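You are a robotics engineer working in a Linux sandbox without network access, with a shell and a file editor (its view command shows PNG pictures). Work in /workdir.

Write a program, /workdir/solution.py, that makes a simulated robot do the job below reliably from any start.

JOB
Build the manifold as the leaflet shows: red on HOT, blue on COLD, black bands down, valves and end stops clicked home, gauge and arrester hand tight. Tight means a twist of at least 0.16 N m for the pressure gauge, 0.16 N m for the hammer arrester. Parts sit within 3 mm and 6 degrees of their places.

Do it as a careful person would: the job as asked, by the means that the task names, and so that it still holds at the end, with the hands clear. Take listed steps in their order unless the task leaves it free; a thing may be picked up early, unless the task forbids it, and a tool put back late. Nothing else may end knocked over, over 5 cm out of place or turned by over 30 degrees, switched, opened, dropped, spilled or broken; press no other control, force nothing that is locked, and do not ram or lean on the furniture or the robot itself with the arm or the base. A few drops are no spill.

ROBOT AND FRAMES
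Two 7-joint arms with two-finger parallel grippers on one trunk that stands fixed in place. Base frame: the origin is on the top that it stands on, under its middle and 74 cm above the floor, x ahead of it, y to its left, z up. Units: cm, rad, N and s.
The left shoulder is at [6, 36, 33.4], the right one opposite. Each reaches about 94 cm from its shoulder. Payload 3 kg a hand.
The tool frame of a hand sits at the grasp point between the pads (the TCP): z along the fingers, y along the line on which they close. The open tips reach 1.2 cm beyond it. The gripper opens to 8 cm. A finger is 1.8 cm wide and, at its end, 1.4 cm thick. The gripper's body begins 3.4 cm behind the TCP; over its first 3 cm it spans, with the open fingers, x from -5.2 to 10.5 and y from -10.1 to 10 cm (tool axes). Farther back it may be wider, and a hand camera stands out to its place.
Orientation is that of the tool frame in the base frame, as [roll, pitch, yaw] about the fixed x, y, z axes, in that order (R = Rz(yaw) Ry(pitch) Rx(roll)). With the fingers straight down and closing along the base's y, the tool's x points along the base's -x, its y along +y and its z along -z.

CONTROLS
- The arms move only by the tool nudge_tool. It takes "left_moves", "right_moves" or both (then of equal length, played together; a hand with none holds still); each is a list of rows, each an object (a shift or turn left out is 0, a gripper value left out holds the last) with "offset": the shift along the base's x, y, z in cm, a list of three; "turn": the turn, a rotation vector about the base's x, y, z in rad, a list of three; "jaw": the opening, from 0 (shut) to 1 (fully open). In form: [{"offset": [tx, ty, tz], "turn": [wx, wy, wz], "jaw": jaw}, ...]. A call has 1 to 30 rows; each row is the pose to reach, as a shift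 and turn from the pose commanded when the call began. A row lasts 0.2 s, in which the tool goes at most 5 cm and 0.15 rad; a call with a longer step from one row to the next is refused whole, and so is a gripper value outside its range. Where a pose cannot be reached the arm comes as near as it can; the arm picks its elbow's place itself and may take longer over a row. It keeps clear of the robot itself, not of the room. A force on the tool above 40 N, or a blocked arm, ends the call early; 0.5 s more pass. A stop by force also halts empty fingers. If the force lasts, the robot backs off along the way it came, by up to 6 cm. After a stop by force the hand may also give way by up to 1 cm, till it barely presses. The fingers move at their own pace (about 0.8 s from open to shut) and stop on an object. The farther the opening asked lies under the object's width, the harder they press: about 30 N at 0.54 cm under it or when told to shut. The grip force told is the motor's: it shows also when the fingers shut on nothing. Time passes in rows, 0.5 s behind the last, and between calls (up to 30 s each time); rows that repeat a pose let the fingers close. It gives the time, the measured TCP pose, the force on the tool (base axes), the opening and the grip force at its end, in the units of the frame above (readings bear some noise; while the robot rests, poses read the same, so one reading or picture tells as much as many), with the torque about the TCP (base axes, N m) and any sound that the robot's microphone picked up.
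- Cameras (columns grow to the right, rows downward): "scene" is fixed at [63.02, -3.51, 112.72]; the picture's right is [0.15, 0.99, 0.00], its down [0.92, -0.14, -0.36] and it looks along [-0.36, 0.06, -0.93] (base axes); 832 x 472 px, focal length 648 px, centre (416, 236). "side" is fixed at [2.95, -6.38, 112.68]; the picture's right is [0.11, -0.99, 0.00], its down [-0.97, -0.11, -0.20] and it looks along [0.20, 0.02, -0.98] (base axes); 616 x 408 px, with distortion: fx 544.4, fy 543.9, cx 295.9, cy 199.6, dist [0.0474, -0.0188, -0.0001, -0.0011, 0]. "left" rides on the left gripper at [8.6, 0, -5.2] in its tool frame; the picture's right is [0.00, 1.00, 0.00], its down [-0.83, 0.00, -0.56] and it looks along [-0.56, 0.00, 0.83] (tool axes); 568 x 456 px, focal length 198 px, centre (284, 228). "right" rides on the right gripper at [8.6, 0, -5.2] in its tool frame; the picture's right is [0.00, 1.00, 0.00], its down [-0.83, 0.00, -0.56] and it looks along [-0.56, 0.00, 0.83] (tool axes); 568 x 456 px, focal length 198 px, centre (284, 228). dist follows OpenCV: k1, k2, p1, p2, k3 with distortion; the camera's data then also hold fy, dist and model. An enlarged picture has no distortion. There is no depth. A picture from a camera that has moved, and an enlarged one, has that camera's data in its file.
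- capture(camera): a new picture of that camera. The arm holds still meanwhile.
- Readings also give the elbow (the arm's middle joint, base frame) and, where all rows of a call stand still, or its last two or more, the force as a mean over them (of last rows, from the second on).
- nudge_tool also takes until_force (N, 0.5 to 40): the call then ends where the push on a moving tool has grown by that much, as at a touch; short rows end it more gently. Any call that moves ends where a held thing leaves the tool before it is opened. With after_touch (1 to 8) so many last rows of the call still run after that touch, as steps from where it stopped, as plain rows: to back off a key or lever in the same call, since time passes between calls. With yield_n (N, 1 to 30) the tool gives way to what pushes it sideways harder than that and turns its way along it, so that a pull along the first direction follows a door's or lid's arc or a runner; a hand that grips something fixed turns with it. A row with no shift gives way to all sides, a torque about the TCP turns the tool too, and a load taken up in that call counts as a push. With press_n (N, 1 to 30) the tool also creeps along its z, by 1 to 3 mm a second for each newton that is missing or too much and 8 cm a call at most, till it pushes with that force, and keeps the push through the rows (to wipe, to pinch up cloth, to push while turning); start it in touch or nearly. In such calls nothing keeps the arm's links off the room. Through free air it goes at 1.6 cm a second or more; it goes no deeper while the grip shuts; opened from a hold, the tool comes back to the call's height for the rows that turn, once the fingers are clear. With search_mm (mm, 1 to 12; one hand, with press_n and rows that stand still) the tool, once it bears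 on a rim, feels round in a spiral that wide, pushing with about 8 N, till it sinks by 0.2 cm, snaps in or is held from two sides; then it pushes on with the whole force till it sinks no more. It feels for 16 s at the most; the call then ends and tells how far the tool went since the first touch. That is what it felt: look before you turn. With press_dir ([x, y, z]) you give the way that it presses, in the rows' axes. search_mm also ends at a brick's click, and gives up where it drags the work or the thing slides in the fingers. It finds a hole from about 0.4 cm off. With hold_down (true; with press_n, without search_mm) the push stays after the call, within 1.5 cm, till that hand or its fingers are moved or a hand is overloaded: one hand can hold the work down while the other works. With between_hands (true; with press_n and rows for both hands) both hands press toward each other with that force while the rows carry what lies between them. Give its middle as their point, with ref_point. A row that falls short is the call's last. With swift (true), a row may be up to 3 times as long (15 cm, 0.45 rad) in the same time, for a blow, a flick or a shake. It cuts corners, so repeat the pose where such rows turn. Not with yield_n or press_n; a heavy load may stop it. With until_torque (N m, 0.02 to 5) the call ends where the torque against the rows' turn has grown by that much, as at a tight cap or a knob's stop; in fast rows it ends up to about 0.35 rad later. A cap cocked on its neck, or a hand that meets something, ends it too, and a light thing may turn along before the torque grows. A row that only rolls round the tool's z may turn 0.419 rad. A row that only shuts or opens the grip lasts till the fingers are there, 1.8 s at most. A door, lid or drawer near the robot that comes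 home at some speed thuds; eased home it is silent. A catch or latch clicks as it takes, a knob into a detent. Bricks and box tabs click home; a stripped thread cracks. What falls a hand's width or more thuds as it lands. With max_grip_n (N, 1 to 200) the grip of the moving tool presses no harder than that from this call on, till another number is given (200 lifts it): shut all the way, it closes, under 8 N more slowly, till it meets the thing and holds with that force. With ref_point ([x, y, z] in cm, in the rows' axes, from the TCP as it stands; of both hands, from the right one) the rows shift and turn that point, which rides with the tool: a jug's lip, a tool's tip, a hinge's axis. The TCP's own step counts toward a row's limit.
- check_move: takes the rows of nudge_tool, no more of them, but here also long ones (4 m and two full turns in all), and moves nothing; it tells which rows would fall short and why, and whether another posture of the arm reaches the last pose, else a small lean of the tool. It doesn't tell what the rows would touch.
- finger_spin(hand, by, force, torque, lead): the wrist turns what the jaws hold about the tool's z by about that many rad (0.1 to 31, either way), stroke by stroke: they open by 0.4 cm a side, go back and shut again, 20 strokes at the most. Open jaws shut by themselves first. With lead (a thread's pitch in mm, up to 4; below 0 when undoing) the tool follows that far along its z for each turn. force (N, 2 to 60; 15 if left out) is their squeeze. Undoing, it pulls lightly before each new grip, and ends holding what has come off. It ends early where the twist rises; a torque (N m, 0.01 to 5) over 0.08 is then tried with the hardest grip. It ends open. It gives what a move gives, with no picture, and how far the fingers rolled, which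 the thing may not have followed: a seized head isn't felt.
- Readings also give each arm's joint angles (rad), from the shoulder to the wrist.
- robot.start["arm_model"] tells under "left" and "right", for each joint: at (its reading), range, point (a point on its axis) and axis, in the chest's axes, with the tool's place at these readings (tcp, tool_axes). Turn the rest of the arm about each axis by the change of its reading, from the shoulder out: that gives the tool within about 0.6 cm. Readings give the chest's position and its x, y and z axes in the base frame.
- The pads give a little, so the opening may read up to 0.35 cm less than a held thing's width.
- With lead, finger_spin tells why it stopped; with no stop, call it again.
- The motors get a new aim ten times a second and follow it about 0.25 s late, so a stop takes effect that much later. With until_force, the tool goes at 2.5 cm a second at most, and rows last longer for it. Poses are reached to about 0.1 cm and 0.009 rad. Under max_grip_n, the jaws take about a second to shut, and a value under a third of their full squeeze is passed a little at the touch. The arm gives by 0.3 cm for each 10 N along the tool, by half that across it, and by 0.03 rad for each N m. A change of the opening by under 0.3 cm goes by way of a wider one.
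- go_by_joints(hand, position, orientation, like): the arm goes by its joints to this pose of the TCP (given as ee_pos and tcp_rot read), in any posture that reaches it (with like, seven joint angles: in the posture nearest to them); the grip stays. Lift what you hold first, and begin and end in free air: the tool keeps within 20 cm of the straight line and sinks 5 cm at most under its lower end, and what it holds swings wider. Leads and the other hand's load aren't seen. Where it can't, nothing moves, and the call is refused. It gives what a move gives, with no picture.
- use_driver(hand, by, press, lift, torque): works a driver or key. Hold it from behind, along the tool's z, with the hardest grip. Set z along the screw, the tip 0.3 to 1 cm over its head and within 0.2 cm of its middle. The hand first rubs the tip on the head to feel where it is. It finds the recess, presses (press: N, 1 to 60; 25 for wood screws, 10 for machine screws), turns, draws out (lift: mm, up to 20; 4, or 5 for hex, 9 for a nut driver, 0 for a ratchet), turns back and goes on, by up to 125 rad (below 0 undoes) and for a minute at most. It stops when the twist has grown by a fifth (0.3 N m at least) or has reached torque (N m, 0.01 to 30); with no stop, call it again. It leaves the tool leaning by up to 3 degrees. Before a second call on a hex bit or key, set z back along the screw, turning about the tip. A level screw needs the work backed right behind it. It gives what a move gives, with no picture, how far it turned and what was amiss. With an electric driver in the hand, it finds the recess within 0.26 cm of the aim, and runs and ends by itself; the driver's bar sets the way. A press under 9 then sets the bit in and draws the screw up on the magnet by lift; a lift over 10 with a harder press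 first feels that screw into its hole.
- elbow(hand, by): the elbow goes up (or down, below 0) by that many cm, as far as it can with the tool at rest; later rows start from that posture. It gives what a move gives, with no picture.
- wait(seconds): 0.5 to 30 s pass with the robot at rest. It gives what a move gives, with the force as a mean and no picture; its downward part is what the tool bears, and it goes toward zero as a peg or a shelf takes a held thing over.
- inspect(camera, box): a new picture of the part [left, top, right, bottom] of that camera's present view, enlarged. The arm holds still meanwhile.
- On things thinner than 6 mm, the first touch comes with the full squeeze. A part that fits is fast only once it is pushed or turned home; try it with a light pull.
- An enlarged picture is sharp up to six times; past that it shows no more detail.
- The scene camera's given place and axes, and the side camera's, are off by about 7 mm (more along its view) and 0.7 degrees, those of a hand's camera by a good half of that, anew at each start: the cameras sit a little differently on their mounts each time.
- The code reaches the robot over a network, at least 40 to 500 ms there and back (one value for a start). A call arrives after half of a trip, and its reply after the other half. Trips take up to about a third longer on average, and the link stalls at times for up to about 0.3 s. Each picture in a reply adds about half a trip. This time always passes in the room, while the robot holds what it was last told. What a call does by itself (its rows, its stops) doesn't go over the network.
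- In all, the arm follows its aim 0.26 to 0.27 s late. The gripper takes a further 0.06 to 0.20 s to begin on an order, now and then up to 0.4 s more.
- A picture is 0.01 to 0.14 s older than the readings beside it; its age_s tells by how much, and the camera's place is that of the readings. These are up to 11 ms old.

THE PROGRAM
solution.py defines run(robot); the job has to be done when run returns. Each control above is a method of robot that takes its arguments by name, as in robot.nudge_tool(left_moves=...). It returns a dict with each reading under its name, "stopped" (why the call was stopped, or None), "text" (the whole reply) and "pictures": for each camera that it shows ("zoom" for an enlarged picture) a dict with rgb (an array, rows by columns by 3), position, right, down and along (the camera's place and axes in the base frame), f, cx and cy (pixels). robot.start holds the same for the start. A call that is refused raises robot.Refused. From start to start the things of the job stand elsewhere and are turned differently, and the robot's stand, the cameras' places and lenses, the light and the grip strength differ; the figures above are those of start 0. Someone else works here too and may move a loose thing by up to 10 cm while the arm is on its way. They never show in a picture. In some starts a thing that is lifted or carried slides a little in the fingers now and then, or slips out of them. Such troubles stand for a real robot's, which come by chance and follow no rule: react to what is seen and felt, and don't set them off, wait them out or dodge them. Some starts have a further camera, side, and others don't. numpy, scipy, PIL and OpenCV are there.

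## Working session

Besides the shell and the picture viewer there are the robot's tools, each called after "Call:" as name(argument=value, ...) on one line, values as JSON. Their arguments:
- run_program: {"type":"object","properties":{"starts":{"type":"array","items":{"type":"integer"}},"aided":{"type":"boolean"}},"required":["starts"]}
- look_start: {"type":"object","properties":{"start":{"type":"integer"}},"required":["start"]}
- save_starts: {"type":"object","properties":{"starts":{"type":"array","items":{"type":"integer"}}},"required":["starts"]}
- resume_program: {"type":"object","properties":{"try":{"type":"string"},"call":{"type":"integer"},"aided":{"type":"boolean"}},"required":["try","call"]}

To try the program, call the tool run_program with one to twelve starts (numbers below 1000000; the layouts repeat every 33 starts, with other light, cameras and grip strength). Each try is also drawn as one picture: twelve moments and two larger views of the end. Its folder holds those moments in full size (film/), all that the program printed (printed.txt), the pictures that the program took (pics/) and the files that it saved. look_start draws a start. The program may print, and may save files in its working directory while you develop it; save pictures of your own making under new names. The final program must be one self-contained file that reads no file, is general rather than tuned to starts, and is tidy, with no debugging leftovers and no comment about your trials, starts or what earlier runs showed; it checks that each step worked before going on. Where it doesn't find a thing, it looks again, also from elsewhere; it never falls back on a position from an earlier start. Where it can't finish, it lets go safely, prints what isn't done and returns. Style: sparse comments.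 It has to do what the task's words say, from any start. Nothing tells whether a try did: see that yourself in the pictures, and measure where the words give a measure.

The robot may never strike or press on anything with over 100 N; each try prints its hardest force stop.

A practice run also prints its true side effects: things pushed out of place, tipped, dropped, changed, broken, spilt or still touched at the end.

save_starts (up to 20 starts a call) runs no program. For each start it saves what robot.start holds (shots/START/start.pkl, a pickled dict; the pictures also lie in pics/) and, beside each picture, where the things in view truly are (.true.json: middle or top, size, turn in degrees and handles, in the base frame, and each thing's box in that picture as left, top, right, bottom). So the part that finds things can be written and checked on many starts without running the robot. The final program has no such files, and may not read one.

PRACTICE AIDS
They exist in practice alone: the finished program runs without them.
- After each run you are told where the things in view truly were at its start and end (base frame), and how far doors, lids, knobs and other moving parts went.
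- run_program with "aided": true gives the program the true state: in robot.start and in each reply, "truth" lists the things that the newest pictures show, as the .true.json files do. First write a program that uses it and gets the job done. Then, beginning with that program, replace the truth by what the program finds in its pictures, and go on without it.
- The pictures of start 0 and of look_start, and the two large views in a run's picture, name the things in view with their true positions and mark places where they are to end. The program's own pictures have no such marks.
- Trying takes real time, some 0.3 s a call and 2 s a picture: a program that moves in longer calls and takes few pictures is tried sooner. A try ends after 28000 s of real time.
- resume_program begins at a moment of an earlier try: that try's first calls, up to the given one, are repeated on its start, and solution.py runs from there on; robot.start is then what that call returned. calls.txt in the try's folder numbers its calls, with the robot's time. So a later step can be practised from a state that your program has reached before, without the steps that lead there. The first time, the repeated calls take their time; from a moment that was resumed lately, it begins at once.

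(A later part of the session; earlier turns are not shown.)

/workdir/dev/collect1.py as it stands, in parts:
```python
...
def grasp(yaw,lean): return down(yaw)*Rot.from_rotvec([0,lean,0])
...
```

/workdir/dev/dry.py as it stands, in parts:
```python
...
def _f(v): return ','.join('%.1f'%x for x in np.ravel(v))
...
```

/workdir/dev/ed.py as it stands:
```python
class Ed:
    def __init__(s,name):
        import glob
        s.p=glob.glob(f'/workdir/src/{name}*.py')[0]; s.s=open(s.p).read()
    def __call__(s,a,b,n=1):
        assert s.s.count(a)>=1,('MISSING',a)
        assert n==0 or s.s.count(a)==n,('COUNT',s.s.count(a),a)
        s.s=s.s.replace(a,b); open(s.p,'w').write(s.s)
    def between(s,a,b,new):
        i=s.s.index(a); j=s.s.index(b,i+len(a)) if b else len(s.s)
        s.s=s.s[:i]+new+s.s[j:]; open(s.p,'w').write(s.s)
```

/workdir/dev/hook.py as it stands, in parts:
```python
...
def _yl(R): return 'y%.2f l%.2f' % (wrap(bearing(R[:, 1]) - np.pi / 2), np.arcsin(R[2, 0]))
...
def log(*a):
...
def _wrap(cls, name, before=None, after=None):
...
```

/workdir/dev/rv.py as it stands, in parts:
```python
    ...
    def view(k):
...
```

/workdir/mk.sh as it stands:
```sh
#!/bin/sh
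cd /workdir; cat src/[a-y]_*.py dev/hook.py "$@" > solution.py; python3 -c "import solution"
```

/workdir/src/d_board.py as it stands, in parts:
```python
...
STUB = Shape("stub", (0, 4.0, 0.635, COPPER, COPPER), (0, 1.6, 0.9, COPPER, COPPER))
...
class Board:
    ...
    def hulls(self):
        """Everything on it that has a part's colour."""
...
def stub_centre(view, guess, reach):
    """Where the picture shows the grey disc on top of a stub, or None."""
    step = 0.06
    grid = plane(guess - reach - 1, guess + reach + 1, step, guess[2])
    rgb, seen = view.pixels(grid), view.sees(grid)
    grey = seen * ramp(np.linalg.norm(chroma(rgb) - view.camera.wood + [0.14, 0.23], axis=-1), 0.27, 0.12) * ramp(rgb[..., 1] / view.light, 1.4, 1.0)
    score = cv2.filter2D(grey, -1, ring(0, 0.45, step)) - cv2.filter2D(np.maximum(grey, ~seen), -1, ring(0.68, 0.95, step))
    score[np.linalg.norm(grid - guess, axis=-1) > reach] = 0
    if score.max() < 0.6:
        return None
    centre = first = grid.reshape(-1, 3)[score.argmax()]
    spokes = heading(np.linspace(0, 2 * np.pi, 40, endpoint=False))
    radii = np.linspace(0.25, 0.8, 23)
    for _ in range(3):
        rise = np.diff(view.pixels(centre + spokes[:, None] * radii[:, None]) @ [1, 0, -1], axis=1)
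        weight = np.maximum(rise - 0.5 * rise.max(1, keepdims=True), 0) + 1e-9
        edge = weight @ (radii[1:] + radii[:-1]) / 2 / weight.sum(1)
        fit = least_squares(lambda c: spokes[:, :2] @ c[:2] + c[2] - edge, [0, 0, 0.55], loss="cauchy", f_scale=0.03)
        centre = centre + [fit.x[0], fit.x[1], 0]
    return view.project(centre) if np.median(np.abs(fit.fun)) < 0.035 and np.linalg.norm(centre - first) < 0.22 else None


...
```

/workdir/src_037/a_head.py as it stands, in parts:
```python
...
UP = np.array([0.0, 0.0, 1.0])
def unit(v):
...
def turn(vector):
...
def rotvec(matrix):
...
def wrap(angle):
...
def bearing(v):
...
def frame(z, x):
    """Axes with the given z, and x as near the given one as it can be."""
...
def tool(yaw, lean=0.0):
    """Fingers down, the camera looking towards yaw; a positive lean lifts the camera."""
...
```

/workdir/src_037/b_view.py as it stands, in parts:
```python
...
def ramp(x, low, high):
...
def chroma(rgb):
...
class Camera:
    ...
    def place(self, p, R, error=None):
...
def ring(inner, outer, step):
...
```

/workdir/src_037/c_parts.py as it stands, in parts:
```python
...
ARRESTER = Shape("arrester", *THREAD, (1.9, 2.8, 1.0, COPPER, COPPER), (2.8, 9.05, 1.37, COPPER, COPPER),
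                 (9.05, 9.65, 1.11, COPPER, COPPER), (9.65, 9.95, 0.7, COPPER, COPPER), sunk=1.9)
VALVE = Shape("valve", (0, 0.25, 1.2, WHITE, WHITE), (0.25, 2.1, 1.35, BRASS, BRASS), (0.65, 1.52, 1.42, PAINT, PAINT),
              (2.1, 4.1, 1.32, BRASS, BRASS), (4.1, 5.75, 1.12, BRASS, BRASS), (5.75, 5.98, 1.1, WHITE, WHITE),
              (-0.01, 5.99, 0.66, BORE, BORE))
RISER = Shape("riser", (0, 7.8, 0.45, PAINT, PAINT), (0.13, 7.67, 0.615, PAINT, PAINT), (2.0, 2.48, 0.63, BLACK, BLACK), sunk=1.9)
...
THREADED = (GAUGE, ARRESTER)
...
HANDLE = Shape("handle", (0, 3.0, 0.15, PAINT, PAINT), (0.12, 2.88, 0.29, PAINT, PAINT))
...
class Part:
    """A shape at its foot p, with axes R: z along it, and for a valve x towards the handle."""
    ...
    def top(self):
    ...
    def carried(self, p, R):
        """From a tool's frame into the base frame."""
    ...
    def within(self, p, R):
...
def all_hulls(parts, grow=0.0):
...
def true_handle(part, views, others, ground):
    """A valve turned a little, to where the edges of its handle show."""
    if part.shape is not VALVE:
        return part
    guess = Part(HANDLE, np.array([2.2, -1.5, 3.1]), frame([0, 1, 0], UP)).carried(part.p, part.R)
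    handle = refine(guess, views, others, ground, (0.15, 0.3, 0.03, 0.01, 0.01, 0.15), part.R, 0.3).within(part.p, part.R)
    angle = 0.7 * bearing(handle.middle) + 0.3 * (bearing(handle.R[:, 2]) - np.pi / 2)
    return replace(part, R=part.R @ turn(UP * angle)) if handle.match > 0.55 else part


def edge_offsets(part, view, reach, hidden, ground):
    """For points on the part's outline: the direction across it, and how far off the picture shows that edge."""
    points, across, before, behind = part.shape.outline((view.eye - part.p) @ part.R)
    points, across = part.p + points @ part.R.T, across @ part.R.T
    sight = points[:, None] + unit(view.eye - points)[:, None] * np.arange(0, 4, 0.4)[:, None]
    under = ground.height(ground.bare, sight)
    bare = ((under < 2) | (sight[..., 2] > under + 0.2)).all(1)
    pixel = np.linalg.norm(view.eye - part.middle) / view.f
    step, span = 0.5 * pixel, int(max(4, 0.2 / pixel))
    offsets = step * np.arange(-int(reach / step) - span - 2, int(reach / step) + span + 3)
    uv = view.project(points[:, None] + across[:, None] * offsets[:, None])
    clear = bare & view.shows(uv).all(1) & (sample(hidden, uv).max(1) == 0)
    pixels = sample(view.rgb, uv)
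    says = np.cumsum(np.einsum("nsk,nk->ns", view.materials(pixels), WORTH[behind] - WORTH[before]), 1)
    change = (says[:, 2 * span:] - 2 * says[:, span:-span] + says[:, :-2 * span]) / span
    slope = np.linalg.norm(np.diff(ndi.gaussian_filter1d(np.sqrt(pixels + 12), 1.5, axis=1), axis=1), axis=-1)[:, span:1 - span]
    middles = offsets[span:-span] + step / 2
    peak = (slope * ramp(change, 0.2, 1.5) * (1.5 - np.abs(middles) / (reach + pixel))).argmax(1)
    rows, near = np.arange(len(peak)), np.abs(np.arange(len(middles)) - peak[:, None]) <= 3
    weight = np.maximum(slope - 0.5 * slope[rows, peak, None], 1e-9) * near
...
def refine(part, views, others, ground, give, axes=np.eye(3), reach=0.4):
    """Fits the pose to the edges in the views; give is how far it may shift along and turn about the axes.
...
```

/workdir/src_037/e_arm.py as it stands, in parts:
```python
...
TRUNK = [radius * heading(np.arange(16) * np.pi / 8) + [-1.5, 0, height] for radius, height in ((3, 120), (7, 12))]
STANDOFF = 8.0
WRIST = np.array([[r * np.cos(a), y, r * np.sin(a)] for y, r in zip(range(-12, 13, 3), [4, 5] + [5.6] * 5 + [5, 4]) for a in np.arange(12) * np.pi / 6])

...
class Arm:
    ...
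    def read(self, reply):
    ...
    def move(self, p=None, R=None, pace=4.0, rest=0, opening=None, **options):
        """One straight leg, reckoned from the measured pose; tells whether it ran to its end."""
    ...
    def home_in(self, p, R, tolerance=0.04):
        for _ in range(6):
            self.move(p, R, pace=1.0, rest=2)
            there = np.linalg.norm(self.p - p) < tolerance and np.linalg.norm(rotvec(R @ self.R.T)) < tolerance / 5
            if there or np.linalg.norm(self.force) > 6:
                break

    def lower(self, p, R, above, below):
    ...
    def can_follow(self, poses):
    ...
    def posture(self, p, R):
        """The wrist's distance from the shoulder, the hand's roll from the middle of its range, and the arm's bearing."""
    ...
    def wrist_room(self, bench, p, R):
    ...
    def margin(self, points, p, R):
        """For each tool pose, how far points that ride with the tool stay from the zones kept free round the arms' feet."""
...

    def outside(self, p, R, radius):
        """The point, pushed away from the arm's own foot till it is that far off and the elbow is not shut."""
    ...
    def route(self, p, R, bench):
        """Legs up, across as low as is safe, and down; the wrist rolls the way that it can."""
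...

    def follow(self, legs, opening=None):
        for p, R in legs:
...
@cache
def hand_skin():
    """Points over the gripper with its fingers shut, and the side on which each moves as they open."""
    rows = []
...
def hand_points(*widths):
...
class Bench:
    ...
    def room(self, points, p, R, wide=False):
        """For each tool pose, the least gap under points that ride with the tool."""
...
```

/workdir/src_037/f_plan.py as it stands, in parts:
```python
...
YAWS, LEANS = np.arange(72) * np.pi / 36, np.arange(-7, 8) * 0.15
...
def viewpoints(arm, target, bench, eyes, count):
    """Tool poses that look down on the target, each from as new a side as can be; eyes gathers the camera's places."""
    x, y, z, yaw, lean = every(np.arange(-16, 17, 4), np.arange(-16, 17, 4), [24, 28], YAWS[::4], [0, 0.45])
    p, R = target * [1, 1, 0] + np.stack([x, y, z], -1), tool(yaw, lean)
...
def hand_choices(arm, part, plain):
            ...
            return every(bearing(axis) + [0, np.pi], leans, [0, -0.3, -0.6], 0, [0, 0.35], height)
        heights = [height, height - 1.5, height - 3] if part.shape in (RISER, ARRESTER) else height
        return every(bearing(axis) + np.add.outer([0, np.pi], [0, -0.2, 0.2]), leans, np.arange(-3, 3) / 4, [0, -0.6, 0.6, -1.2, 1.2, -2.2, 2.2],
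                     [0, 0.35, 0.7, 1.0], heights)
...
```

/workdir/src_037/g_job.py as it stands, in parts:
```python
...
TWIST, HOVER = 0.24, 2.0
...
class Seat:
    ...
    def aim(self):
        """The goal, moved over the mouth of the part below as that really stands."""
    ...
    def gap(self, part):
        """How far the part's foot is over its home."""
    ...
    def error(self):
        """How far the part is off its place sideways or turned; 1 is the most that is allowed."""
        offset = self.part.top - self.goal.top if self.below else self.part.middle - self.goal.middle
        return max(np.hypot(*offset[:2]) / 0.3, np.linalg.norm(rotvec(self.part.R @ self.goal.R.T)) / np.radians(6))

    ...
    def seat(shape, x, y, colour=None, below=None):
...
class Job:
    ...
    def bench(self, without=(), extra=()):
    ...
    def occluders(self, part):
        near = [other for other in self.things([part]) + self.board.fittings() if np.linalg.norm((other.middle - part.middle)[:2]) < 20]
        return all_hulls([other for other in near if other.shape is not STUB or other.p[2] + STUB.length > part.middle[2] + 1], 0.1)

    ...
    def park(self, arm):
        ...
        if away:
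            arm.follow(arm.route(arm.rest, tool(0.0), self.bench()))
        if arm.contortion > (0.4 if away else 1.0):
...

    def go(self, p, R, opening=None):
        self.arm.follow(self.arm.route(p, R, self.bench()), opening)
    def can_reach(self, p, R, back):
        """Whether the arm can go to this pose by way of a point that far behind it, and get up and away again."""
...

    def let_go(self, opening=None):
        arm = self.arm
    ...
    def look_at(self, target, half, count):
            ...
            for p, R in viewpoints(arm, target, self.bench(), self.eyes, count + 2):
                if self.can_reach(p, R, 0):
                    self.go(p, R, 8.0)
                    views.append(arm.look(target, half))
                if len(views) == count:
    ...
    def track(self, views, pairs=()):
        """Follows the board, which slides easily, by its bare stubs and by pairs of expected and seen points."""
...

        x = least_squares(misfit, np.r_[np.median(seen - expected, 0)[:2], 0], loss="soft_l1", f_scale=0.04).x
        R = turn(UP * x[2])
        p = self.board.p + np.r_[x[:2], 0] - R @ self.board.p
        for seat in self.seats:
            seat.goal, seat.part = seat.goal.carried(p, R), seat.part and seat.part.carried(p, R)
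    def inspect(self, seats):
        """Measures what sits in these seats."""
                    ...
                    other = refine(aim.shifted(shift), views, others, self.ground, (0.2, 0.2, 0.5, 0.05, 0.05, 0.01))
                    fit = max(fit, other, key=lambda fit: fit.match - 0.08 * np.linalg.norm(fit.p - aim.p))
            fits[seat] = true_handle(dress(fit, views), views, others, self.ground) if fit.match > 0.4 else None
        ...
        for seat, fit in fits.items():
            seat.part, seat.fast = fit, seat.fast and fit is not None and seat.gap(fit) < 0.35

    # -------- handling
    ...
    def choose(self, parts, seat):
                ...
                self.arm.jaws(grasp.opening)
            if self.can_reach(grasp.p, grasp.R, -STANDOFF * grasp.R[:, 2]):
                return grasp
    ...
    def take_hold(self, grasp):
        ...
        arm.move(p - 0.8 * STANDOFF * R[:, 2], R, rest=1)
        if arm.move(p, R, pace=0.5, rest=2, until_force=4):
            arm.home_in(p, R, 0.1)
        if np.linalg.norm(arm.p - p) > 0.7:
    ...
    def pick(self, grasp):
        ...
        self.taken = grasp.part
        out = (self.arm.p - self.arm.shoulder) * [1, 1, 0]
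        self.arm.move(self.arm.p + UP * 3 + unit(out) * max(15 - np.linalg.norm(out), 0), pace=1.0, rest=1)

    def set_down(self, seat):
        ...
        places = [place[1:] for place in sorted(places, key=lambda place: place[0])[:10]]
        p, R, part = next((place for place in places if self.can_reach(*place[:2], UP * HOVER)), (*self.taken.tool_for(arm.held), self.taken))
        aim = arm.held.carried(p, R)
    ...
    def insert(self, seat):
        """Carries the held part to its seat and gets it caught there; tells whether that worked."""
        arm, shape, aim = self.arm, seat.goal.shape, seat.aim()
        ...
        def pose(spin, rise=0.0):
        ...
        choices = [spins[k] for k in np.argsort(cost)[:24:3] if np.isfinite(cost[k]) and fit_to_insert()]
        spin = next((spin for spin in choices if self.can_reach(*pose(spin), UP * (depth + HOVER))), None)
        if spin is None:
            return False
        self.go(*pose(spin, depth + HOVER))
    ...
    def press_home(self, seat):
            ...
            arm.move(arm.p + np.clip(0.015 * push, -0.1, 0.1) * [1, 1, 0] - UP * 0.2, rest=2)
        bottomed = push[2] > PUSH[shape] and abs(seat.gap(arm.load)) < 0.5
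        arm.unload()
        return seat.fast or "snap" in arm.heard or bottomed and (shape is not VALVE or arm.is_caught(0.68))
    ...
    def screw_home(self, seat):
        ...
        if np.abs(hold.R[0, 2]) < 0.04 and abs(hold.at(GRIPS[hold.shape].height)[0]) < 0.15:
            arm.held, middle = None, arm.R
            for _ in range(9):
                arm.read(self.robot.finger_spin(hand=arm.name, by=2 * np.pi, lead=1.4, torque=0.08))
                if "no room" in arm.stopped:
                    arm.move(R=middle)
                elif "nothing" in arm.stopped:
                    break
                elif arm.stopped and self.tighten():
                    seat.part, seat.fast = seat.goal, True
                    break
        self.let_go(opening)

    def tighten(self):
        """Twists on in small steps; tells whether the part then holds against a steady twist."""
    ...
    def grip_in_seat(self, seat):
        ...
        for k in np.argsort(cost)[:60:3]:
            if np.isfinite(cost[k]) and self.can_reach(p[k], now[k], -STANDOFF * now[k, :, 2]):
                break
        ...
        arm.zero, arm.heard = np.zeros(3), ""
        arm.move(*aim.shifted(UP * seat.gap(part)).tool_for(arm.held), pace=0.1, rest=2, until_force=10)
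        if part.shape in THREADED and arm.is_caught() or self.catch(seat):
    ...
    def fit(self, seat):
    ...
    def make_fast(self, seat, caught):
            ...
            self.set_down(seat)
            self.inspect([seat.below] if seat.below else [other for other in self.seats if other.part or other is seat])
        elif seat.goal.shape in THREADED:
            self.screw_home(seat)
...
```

```bash
cd /workdir; python3 - <<'EOF'
exec(open('/workdir/dev/ed.py').read())
e=Ed('d_')
e.between("    grey = seen * ramp(","    centre = first =",'''    grey = seen * ramp(np.linalg.norm(chroma(rgb) - view.camera.wood + [0.14, 0.23], axis=-1) + 0.2 * rgb[..., 1] / view.light, 0.42, 0.27)
    score = cv2.filter2D(grey, -1, ring(0, 0.4, step)) - cv2.filter2D(np.maximum(grey, ~seen), -1, ring(0.68, 0.95, step))
    score[np.linalg.norm(grid - guess, axis=-1) > reach] = 0
    if score.max() < 0.72:
        return None
''')
e=Ed('c_')
e.between("    if part.shape is not VALVE:\n        return part\n    guess = Part(HANDLE","def edge_offsets",'''    for _ in range(2 * (part.shape is VALVE)):
        guess = Part(HANDLE, np.array([2.2, -1.5, 3.1]), frame([0, 1, 0], UP)).carried(part.p, part.R)
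        handle = refine(guess, views, others, ground, (0.15, 0.3, 0.03, 0.01, 0.01, 0.15), part.R, 0.3).within(part.p, part.R)
        if handle.match > (0.55 if len(views) < 3 else 0.3):
            part = replace(part, R=part.R @ turn(UP * (0.8 * bearing(handle.middle) + 0.2 * (bearing(handle.R[:, 2]) - np.pi / 2))))
    return part


''')
e=Ed('e_')
e('''        for _ in range(6):
            self.move(p, R, pace=1.0, rest=2)
            there = np.linalg.norm(self.p - p) < tolerance and np.linalg.norm(rotvec(R @ self.R.T)) < tolerance / 5
            if there or np.linalg.norm(self.force) > 6:
                break
''','''        for _ in range(6):
            there = np.linalg.norm(self.p - p) < tolerance and np.linalg.norm(rotvec(R @ self.R.T)) < tolerance / 5
            if there or np.linalg.norm(self.force) > 6:
                break
            self.move(p, R, pace=1.0, rest=2)
''')
e.between("    def outside(self","    def follow(self",'''    def outside(self, p, R, radius, start=None):
        """The point, pushed away from the arm's own foot till it is that far off and the elbow does not shut on the way there."""
        steps = p + np.outer(np.arange(0, 30, 0.5), unit((p - self.shoulder) * [1, 1, 0]))
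        shares = np.linspace(0.25, 1, 4)[:, None]
        passed = steps[None] if start is None else start + shares[..., None] * (steps - start)
        easy = (self.posture(passed, R)[0] > 21.5 + 0.8 * shares).all(0)
        return steps[np.argmax(easy & (np.linalg.norm((steps - self.shoulder)[:, :2], axis=1) >= radius))]

    def routes(self, p, R, bench):
        """Legs up, across as low as is safe, and down, ever farther round the arm's own foot; the wrist rolls the way that it can."""
        ends = (self.p, self.R), (p, R)
        (_, roll0, bearing0), (_, roll1, bearing1) = (self.posture(*end) for end in ends)
        yaw, expected = bearing(self.R[:, 1]) - np.pi / 2, roll1 - roll0 + wrap(bearing1 - bearing0)
        half_turn = (expected + wrap(bearing(R[:, 1]) - bearing(self.R[:, 1]) - expected)) / 2
        halfway = tool(yaw + half_turn, np.arcsin((self.R[2, 0] + R[2, 0]) / 2))
        points = np.concatenate([hand_points(self.width), *self.held.hulls()]) if self.held else hand_points(0.0, 4.0, 8.0)
        for berth in BERTHS:
            for height in np.arange(8.0, 44.0, 2.0):
                up, over = ((self.outside(np.r_[q[:2], max(q[2], height)], Q, berth, q), Q) for q, Q in ends)
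                nearest = min(np.linalg.norm((q - self.shoulder)[:2]) for q, _ in (up, over))
                middle = self.outside((up[0] + over[0]) / 2, halfway, min(nearest + 8, 30))
                legs = [up, (middle, halfway), over]
                passed = along(legs)
                if min(bench.room(points, *passed, wide=True).min(), self.wrist_room(bench, *passed).min()) > 1.5 and self.margin(points, *passed).min() > 0.3:
                    break
            if abs(half_turn) < 0.7 and np.linalg.norm(middle - (up[0] + over[0]) / 2) < 1:
                del legs[1]
            if berth == BERTHS[0] or min(bench.room(points, *along(leg)).min() for leg in ((ends[0], up), (over, ends[1]))) > 0:
                yield berth, legs + [(p, R)]
            if nearest > BERTHS[-1]:
                return

''')
e("STANDOFF = 8.0\n","STANDOFF, BERTHS = 8.0, (17, 22, 27)\n")
e('''@cache
def hand_skin''','''def along(poses):
    """Places and axes on the straight legs between the poses."""
    passed = [(a + t * (b - a), turn(t * rotvec(B @ A.T)) @ A) for (a, A), (b, B) in zip(poses, poses[1:]) for t in np.linspace(0, 1, 20)]
    return [np.array(column) for column in zip(*passed)]


@cache
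def hand_skin''')
e=Ed('f_')
e("np.arange(-16, 17, 4), [24, 28], YAWS[::4]","np.arange(-16, 17, 4), max(target[2], 12) + np.array([12, 16]), YAWS[::4]")
e("        heights = [height, height - 1.5, height - 3] if part.shape in (RISER, ARRESTER) else height\n",
  "        heights = height - np.array([0, 1.5, 3, 4]) if part.shape in (RISER, ARRESTER) else height\n")
e=Ed('g_')
e('''        offset = self.part.top - self.goal.top if self.below else self.part.middle - self.goal.middle
''','''        if self.goal.shape in THREADED:
            return 0.0
        offset = self.part.top - self.goal.top if self.below else self.part.middle - self.goal.middle
''')
e('''        return all_hulls([other for other in near if other.shape is not STUB or other.p[2] + STUB.length > part.middle[2] + 1], 0.1)''',
'''        return all_hulls([other for other in near if other.shape not in (STUB, RISER) or other.top[2] > part.middle[2] + 1], 0.1)''')
e('''            arm.follow(arm.route(arm.rest, tool(0.0), self.bench()))''','''            self.go(arm.rest, tool(0.0), arm=arm)''')
e.between("    def go(self","    def let_go",'''    def way(self, arm, p, R, back=0):
        """Legs to a point that far behind the pose, from where the arm can go on to it and get up and away again; else None."""
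        clear = p - STANDOFF * R[:, 2]
        for berth, legs in arm.routes(p + back, R, self.bench()):
            onward = [(p, R), (clear, R), (arm.outside(np.r_[clear[:2], max(clear[2], 27)], R, berth, clear), R)]
            if arm.can_follow(legs + onward * bool(np.any(back))):
                return legs
        return None

    def go(self, p, R, opening=None, arm=None):
        arm = arm or self.arm
        arm.follow(self.way(arm, p, R) or next(arm.routes(p, R, self.bench()))[1], opening)

''')
e('''                if self.can_reach(p, R, 0):
                    self.go(p, R, 8.0)
''','''                if legs := self.way(arm, p, R):
                    arm.follow(legs, 8.0)
''')
e("if self.can_reach(grasp.p, grasp.R, -STANDOFF","if self.way(self.arm, grasp.p, grasp.R, -STANDOFF")
e("if self.can_reach(*place[:2], UP * HOVER)","if self.way(arm, *place[:2], UP * HOVER)")
e("if self.can_reach(*pose(spin), UP","if self.way(arm, *pose(spin), UP")
e("and self.can_reach(p[k], now[k]","and self.way(arm, p[k], now[k]")
e('''        x = least_squares(misfit, np.r_[np.median(seen - expected, 0)[:2], 0], loss="soft_l1", f_scale=0.04).x
        R = turn(UP * x[2])
        p = self.board.p + np.r_[x[:2], 0] - R @ self.board.p
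''','''        fit = least_squares(misfit, np.r_[np.median(seen - expected, 0)[:2], 0], loss="soft_l1", f_scale=0.04)
        if views and (np.hypot(*fit.fun[:-3].reshape(-1, 2).T) < 0.15).sum() < 2 and np.abs(seen - expected).max() > 0.3:
            return
        R = turn(UP * fit.x[2])
        p = self.board.p + np.r_[fit.x[:2], 0] - R @ self.board.p
''')
e('''key=lambda fit: fit.match - 0.08 * np.linalg.norm(fit.p - aim.p))''','''key=lambda fit: fit.match - (0.3 if seat.fast else 0.08) * np.linalg.norm(fit.p - aim.p))''')
e('''            seat.part, seat.fast = fit, seat.fast and fit is not None and seat.gap(fit) < 0.35
''','''            home = fit is not None and seat.gap(fit) < 0.35
            if seat.fast and not home and len(seats) > 1:
                self.inspect([seat])
            else:
                seat.part, seat.fast = fit, seat.fast and home
''')
e('''        if arm.move(p, R, pace=0.5, rest=2, until_force=4):
''','''        if arm.move(p - 0.7 * R[:, 2], R, pace=0.5, rest=2, until_force=4) and arm.move(p, R, pace=0.2, rest=2, until_force=4):
''')
e('''        out = (self.arm.p - self.arm.shoulder) * [1, 1, 0]
        self.arm.move(self.arm.p + UP * 3 + unit(out) * max(15 - np.linalg.norm(out), 0), pace=1.0, rest=1)
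''','''        self.arm.move(self.arm.outside(self.arm.p + UP * 3, self.arm.R, 15), pace=1.0, rest=1)
''')
e('''gets it caught there; tells whether that worked."""''','''gets it caught there; tells whether that worked, or None if it is not held for that."""''')
e('''        if spin is None:
            return False''','''        if spin is None:
            return None''')
e("abs(seat.gap(arm.load)) < 0.5\n","-0.9 < seat.gap(arm.load) < 0.5\n")
e('''            self.inspect([seat.below] if seat.below else [other for other in self.seats if other.part or other is seat])
''','''            if caught is not None:
                self.inspect([seat.below] if seat.below else [other for other in self.seats if other.part or other is seat])
''')
e('''            arm.held, middle = None, arm.R
''','''            arm.held, centre, middle = None, arm.p, arm.R
''')
e('''                if "no room" in arm.stopped:
                    arm.move(R=middle)
                elif "nothing" in arm.stopped:
                    break
                elif arm.stopped and self.tighten():
                    seat.part, seat.fast = seat.goal, True
                    break
''','''                if "no room" in arm.stopped:
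                    arm.move(R=middle)
                elif "nothing" in arm.stopped:
                    break
                elif arm.stopped and self.tighten():
                    self.track([], [(seat.goal.p, arm.p)])
                    seat.part, seat.fast = seat.goal, True
                    break
                arm.move(arm.p + np.clip(centre - arm.p, -0.2, 0.2) * [1, 1, 0])
''')
e("pace=0.1, rest=2, until_force=10)","pace=0.1, rest=2, until_force=25)")
EOF
grep -n "can_reach\|\.route(" src/* dev/*.py; timeout 550 python3 dev/t_cal.py | sort -k3,3 | head -5
```

```text
029_start6 True [21, 29, 29, 29] [0.01 0.  ] 0.03 0.02 0.007 0.008
033_start6 True [22, 28, 29, 29] [ 0. -0.] 0.01 0.02 0.007 0.009
029_start8 True [24, 28, 24, 29] [0. 0.] 0.02 0.01 0.001 0.001
037_start8 True [24, 29, 24, 30] [0. 0.] 0.02 0.02 0.002 0.001
029_start10 True [26, 30, 27, 30] [0. 0.] 0.02 0.01 0.005 0.003
```

```bash
cd /workdir; python3 - <<'EOF'
exec(open('/workdir/dev/ed.py').read())
e=Ed('g_')
e('''                    self.track([], [(seat.goal.p, arm.p)])
''','''                    self.track([], [(seat.goal.p, arm.p)] * bool(np.linalg.norm((arm.p - seat.goal.p)[:2]) > 0.4))
''')
EOF
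cat > dev/x_valve.py <<'EOF'

_ls = leaflet_steps
def leaflet_steps(board):
    st = _ls(board); return [st[1]]
_ins = Job.insert
def _insert(self, seat):
    g = seat.goal; seat.goal = replace(g, R=turn(UP * (.19 if '2' in seat.name or '1' in seat.name else -.19)) @ g.R)
    t = Job.track; Job.track = lambda *a: None
    try: return _ins(self, seat)
    finally: seat.goal = g; Job.track = t
Job.insert = _insert
Job.bring_out = lambda s, seat: False
_wrap(Arm, 'move', after=lambda s, r, *a, **k: k.get('until_force') == 25 and log('  STRAIGHTEN', r, s.stopped[:60], 'F', _f(s.force), 'M', _f(s.moment), _yl(s.R)))
EOF
(timeout 280 python3 dev/dry.py 037_start17 037_start21 037_start18 > /tmp/d1.txt 2>&1 &) ; timeout 280 python3 dev/dry.py 037_start13 23 037_start20; sleep 5; cat /tmp/d1.txt; ./mk.sh dev/x_valve.py
```

```text
   arr(56.0,39.4,1.2 ax 1.0,0.0,-0.0) l 23.6 (0.01, 0.0) -4.0,0.6,0.8 mg 9.00 -> put 48.5,38.0,2.3 -0.0,1.0,0.0 (1.57, -0.02)
   arr(48.5,38.0,2.3 ax -0.0,1.0,0.0) l 11.0 (1.57, 0.5) -1.3,0.0,-0.4 mg 9.00 -> in arrester on HOT (-1.78, -1.07)
   end(19.9,-19.0,2.1) l 6.2 (-0.87, 0.45) -0.0,0.0,-0.0 mg 1.02 -> in end stop 2 on COLD (-1.69, 0.45)
   end(17.0,-37.0,2.1) r 15.4 (0.41, 0.92) -0.2,2.2,0.8 mg 0.18 -> in end stop 3 on COLD (-0.67, 0.92)
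037_start13 ok 355 calls 30 s
   end(16.8,-35.8,1.2) r 29.5 (0.64, 0.8) -0.2,2.2,1.0 mg -0.26 -> in end stop 3 on COLD (-0.52, 0.8)
23 ok 323 calls 28 s
037_start20 ok 315 calls 23 s
037_start17 ok 318 calls 24 s
   end(17.1,-37.1,1.2) r 22.0 (0.53, 0.8) -0.5,2.2,0.8 mg -0.23 -> in end stop 3 on COLD (0.75, 0.8)
037_start21 ok 320 calls 27 s
```

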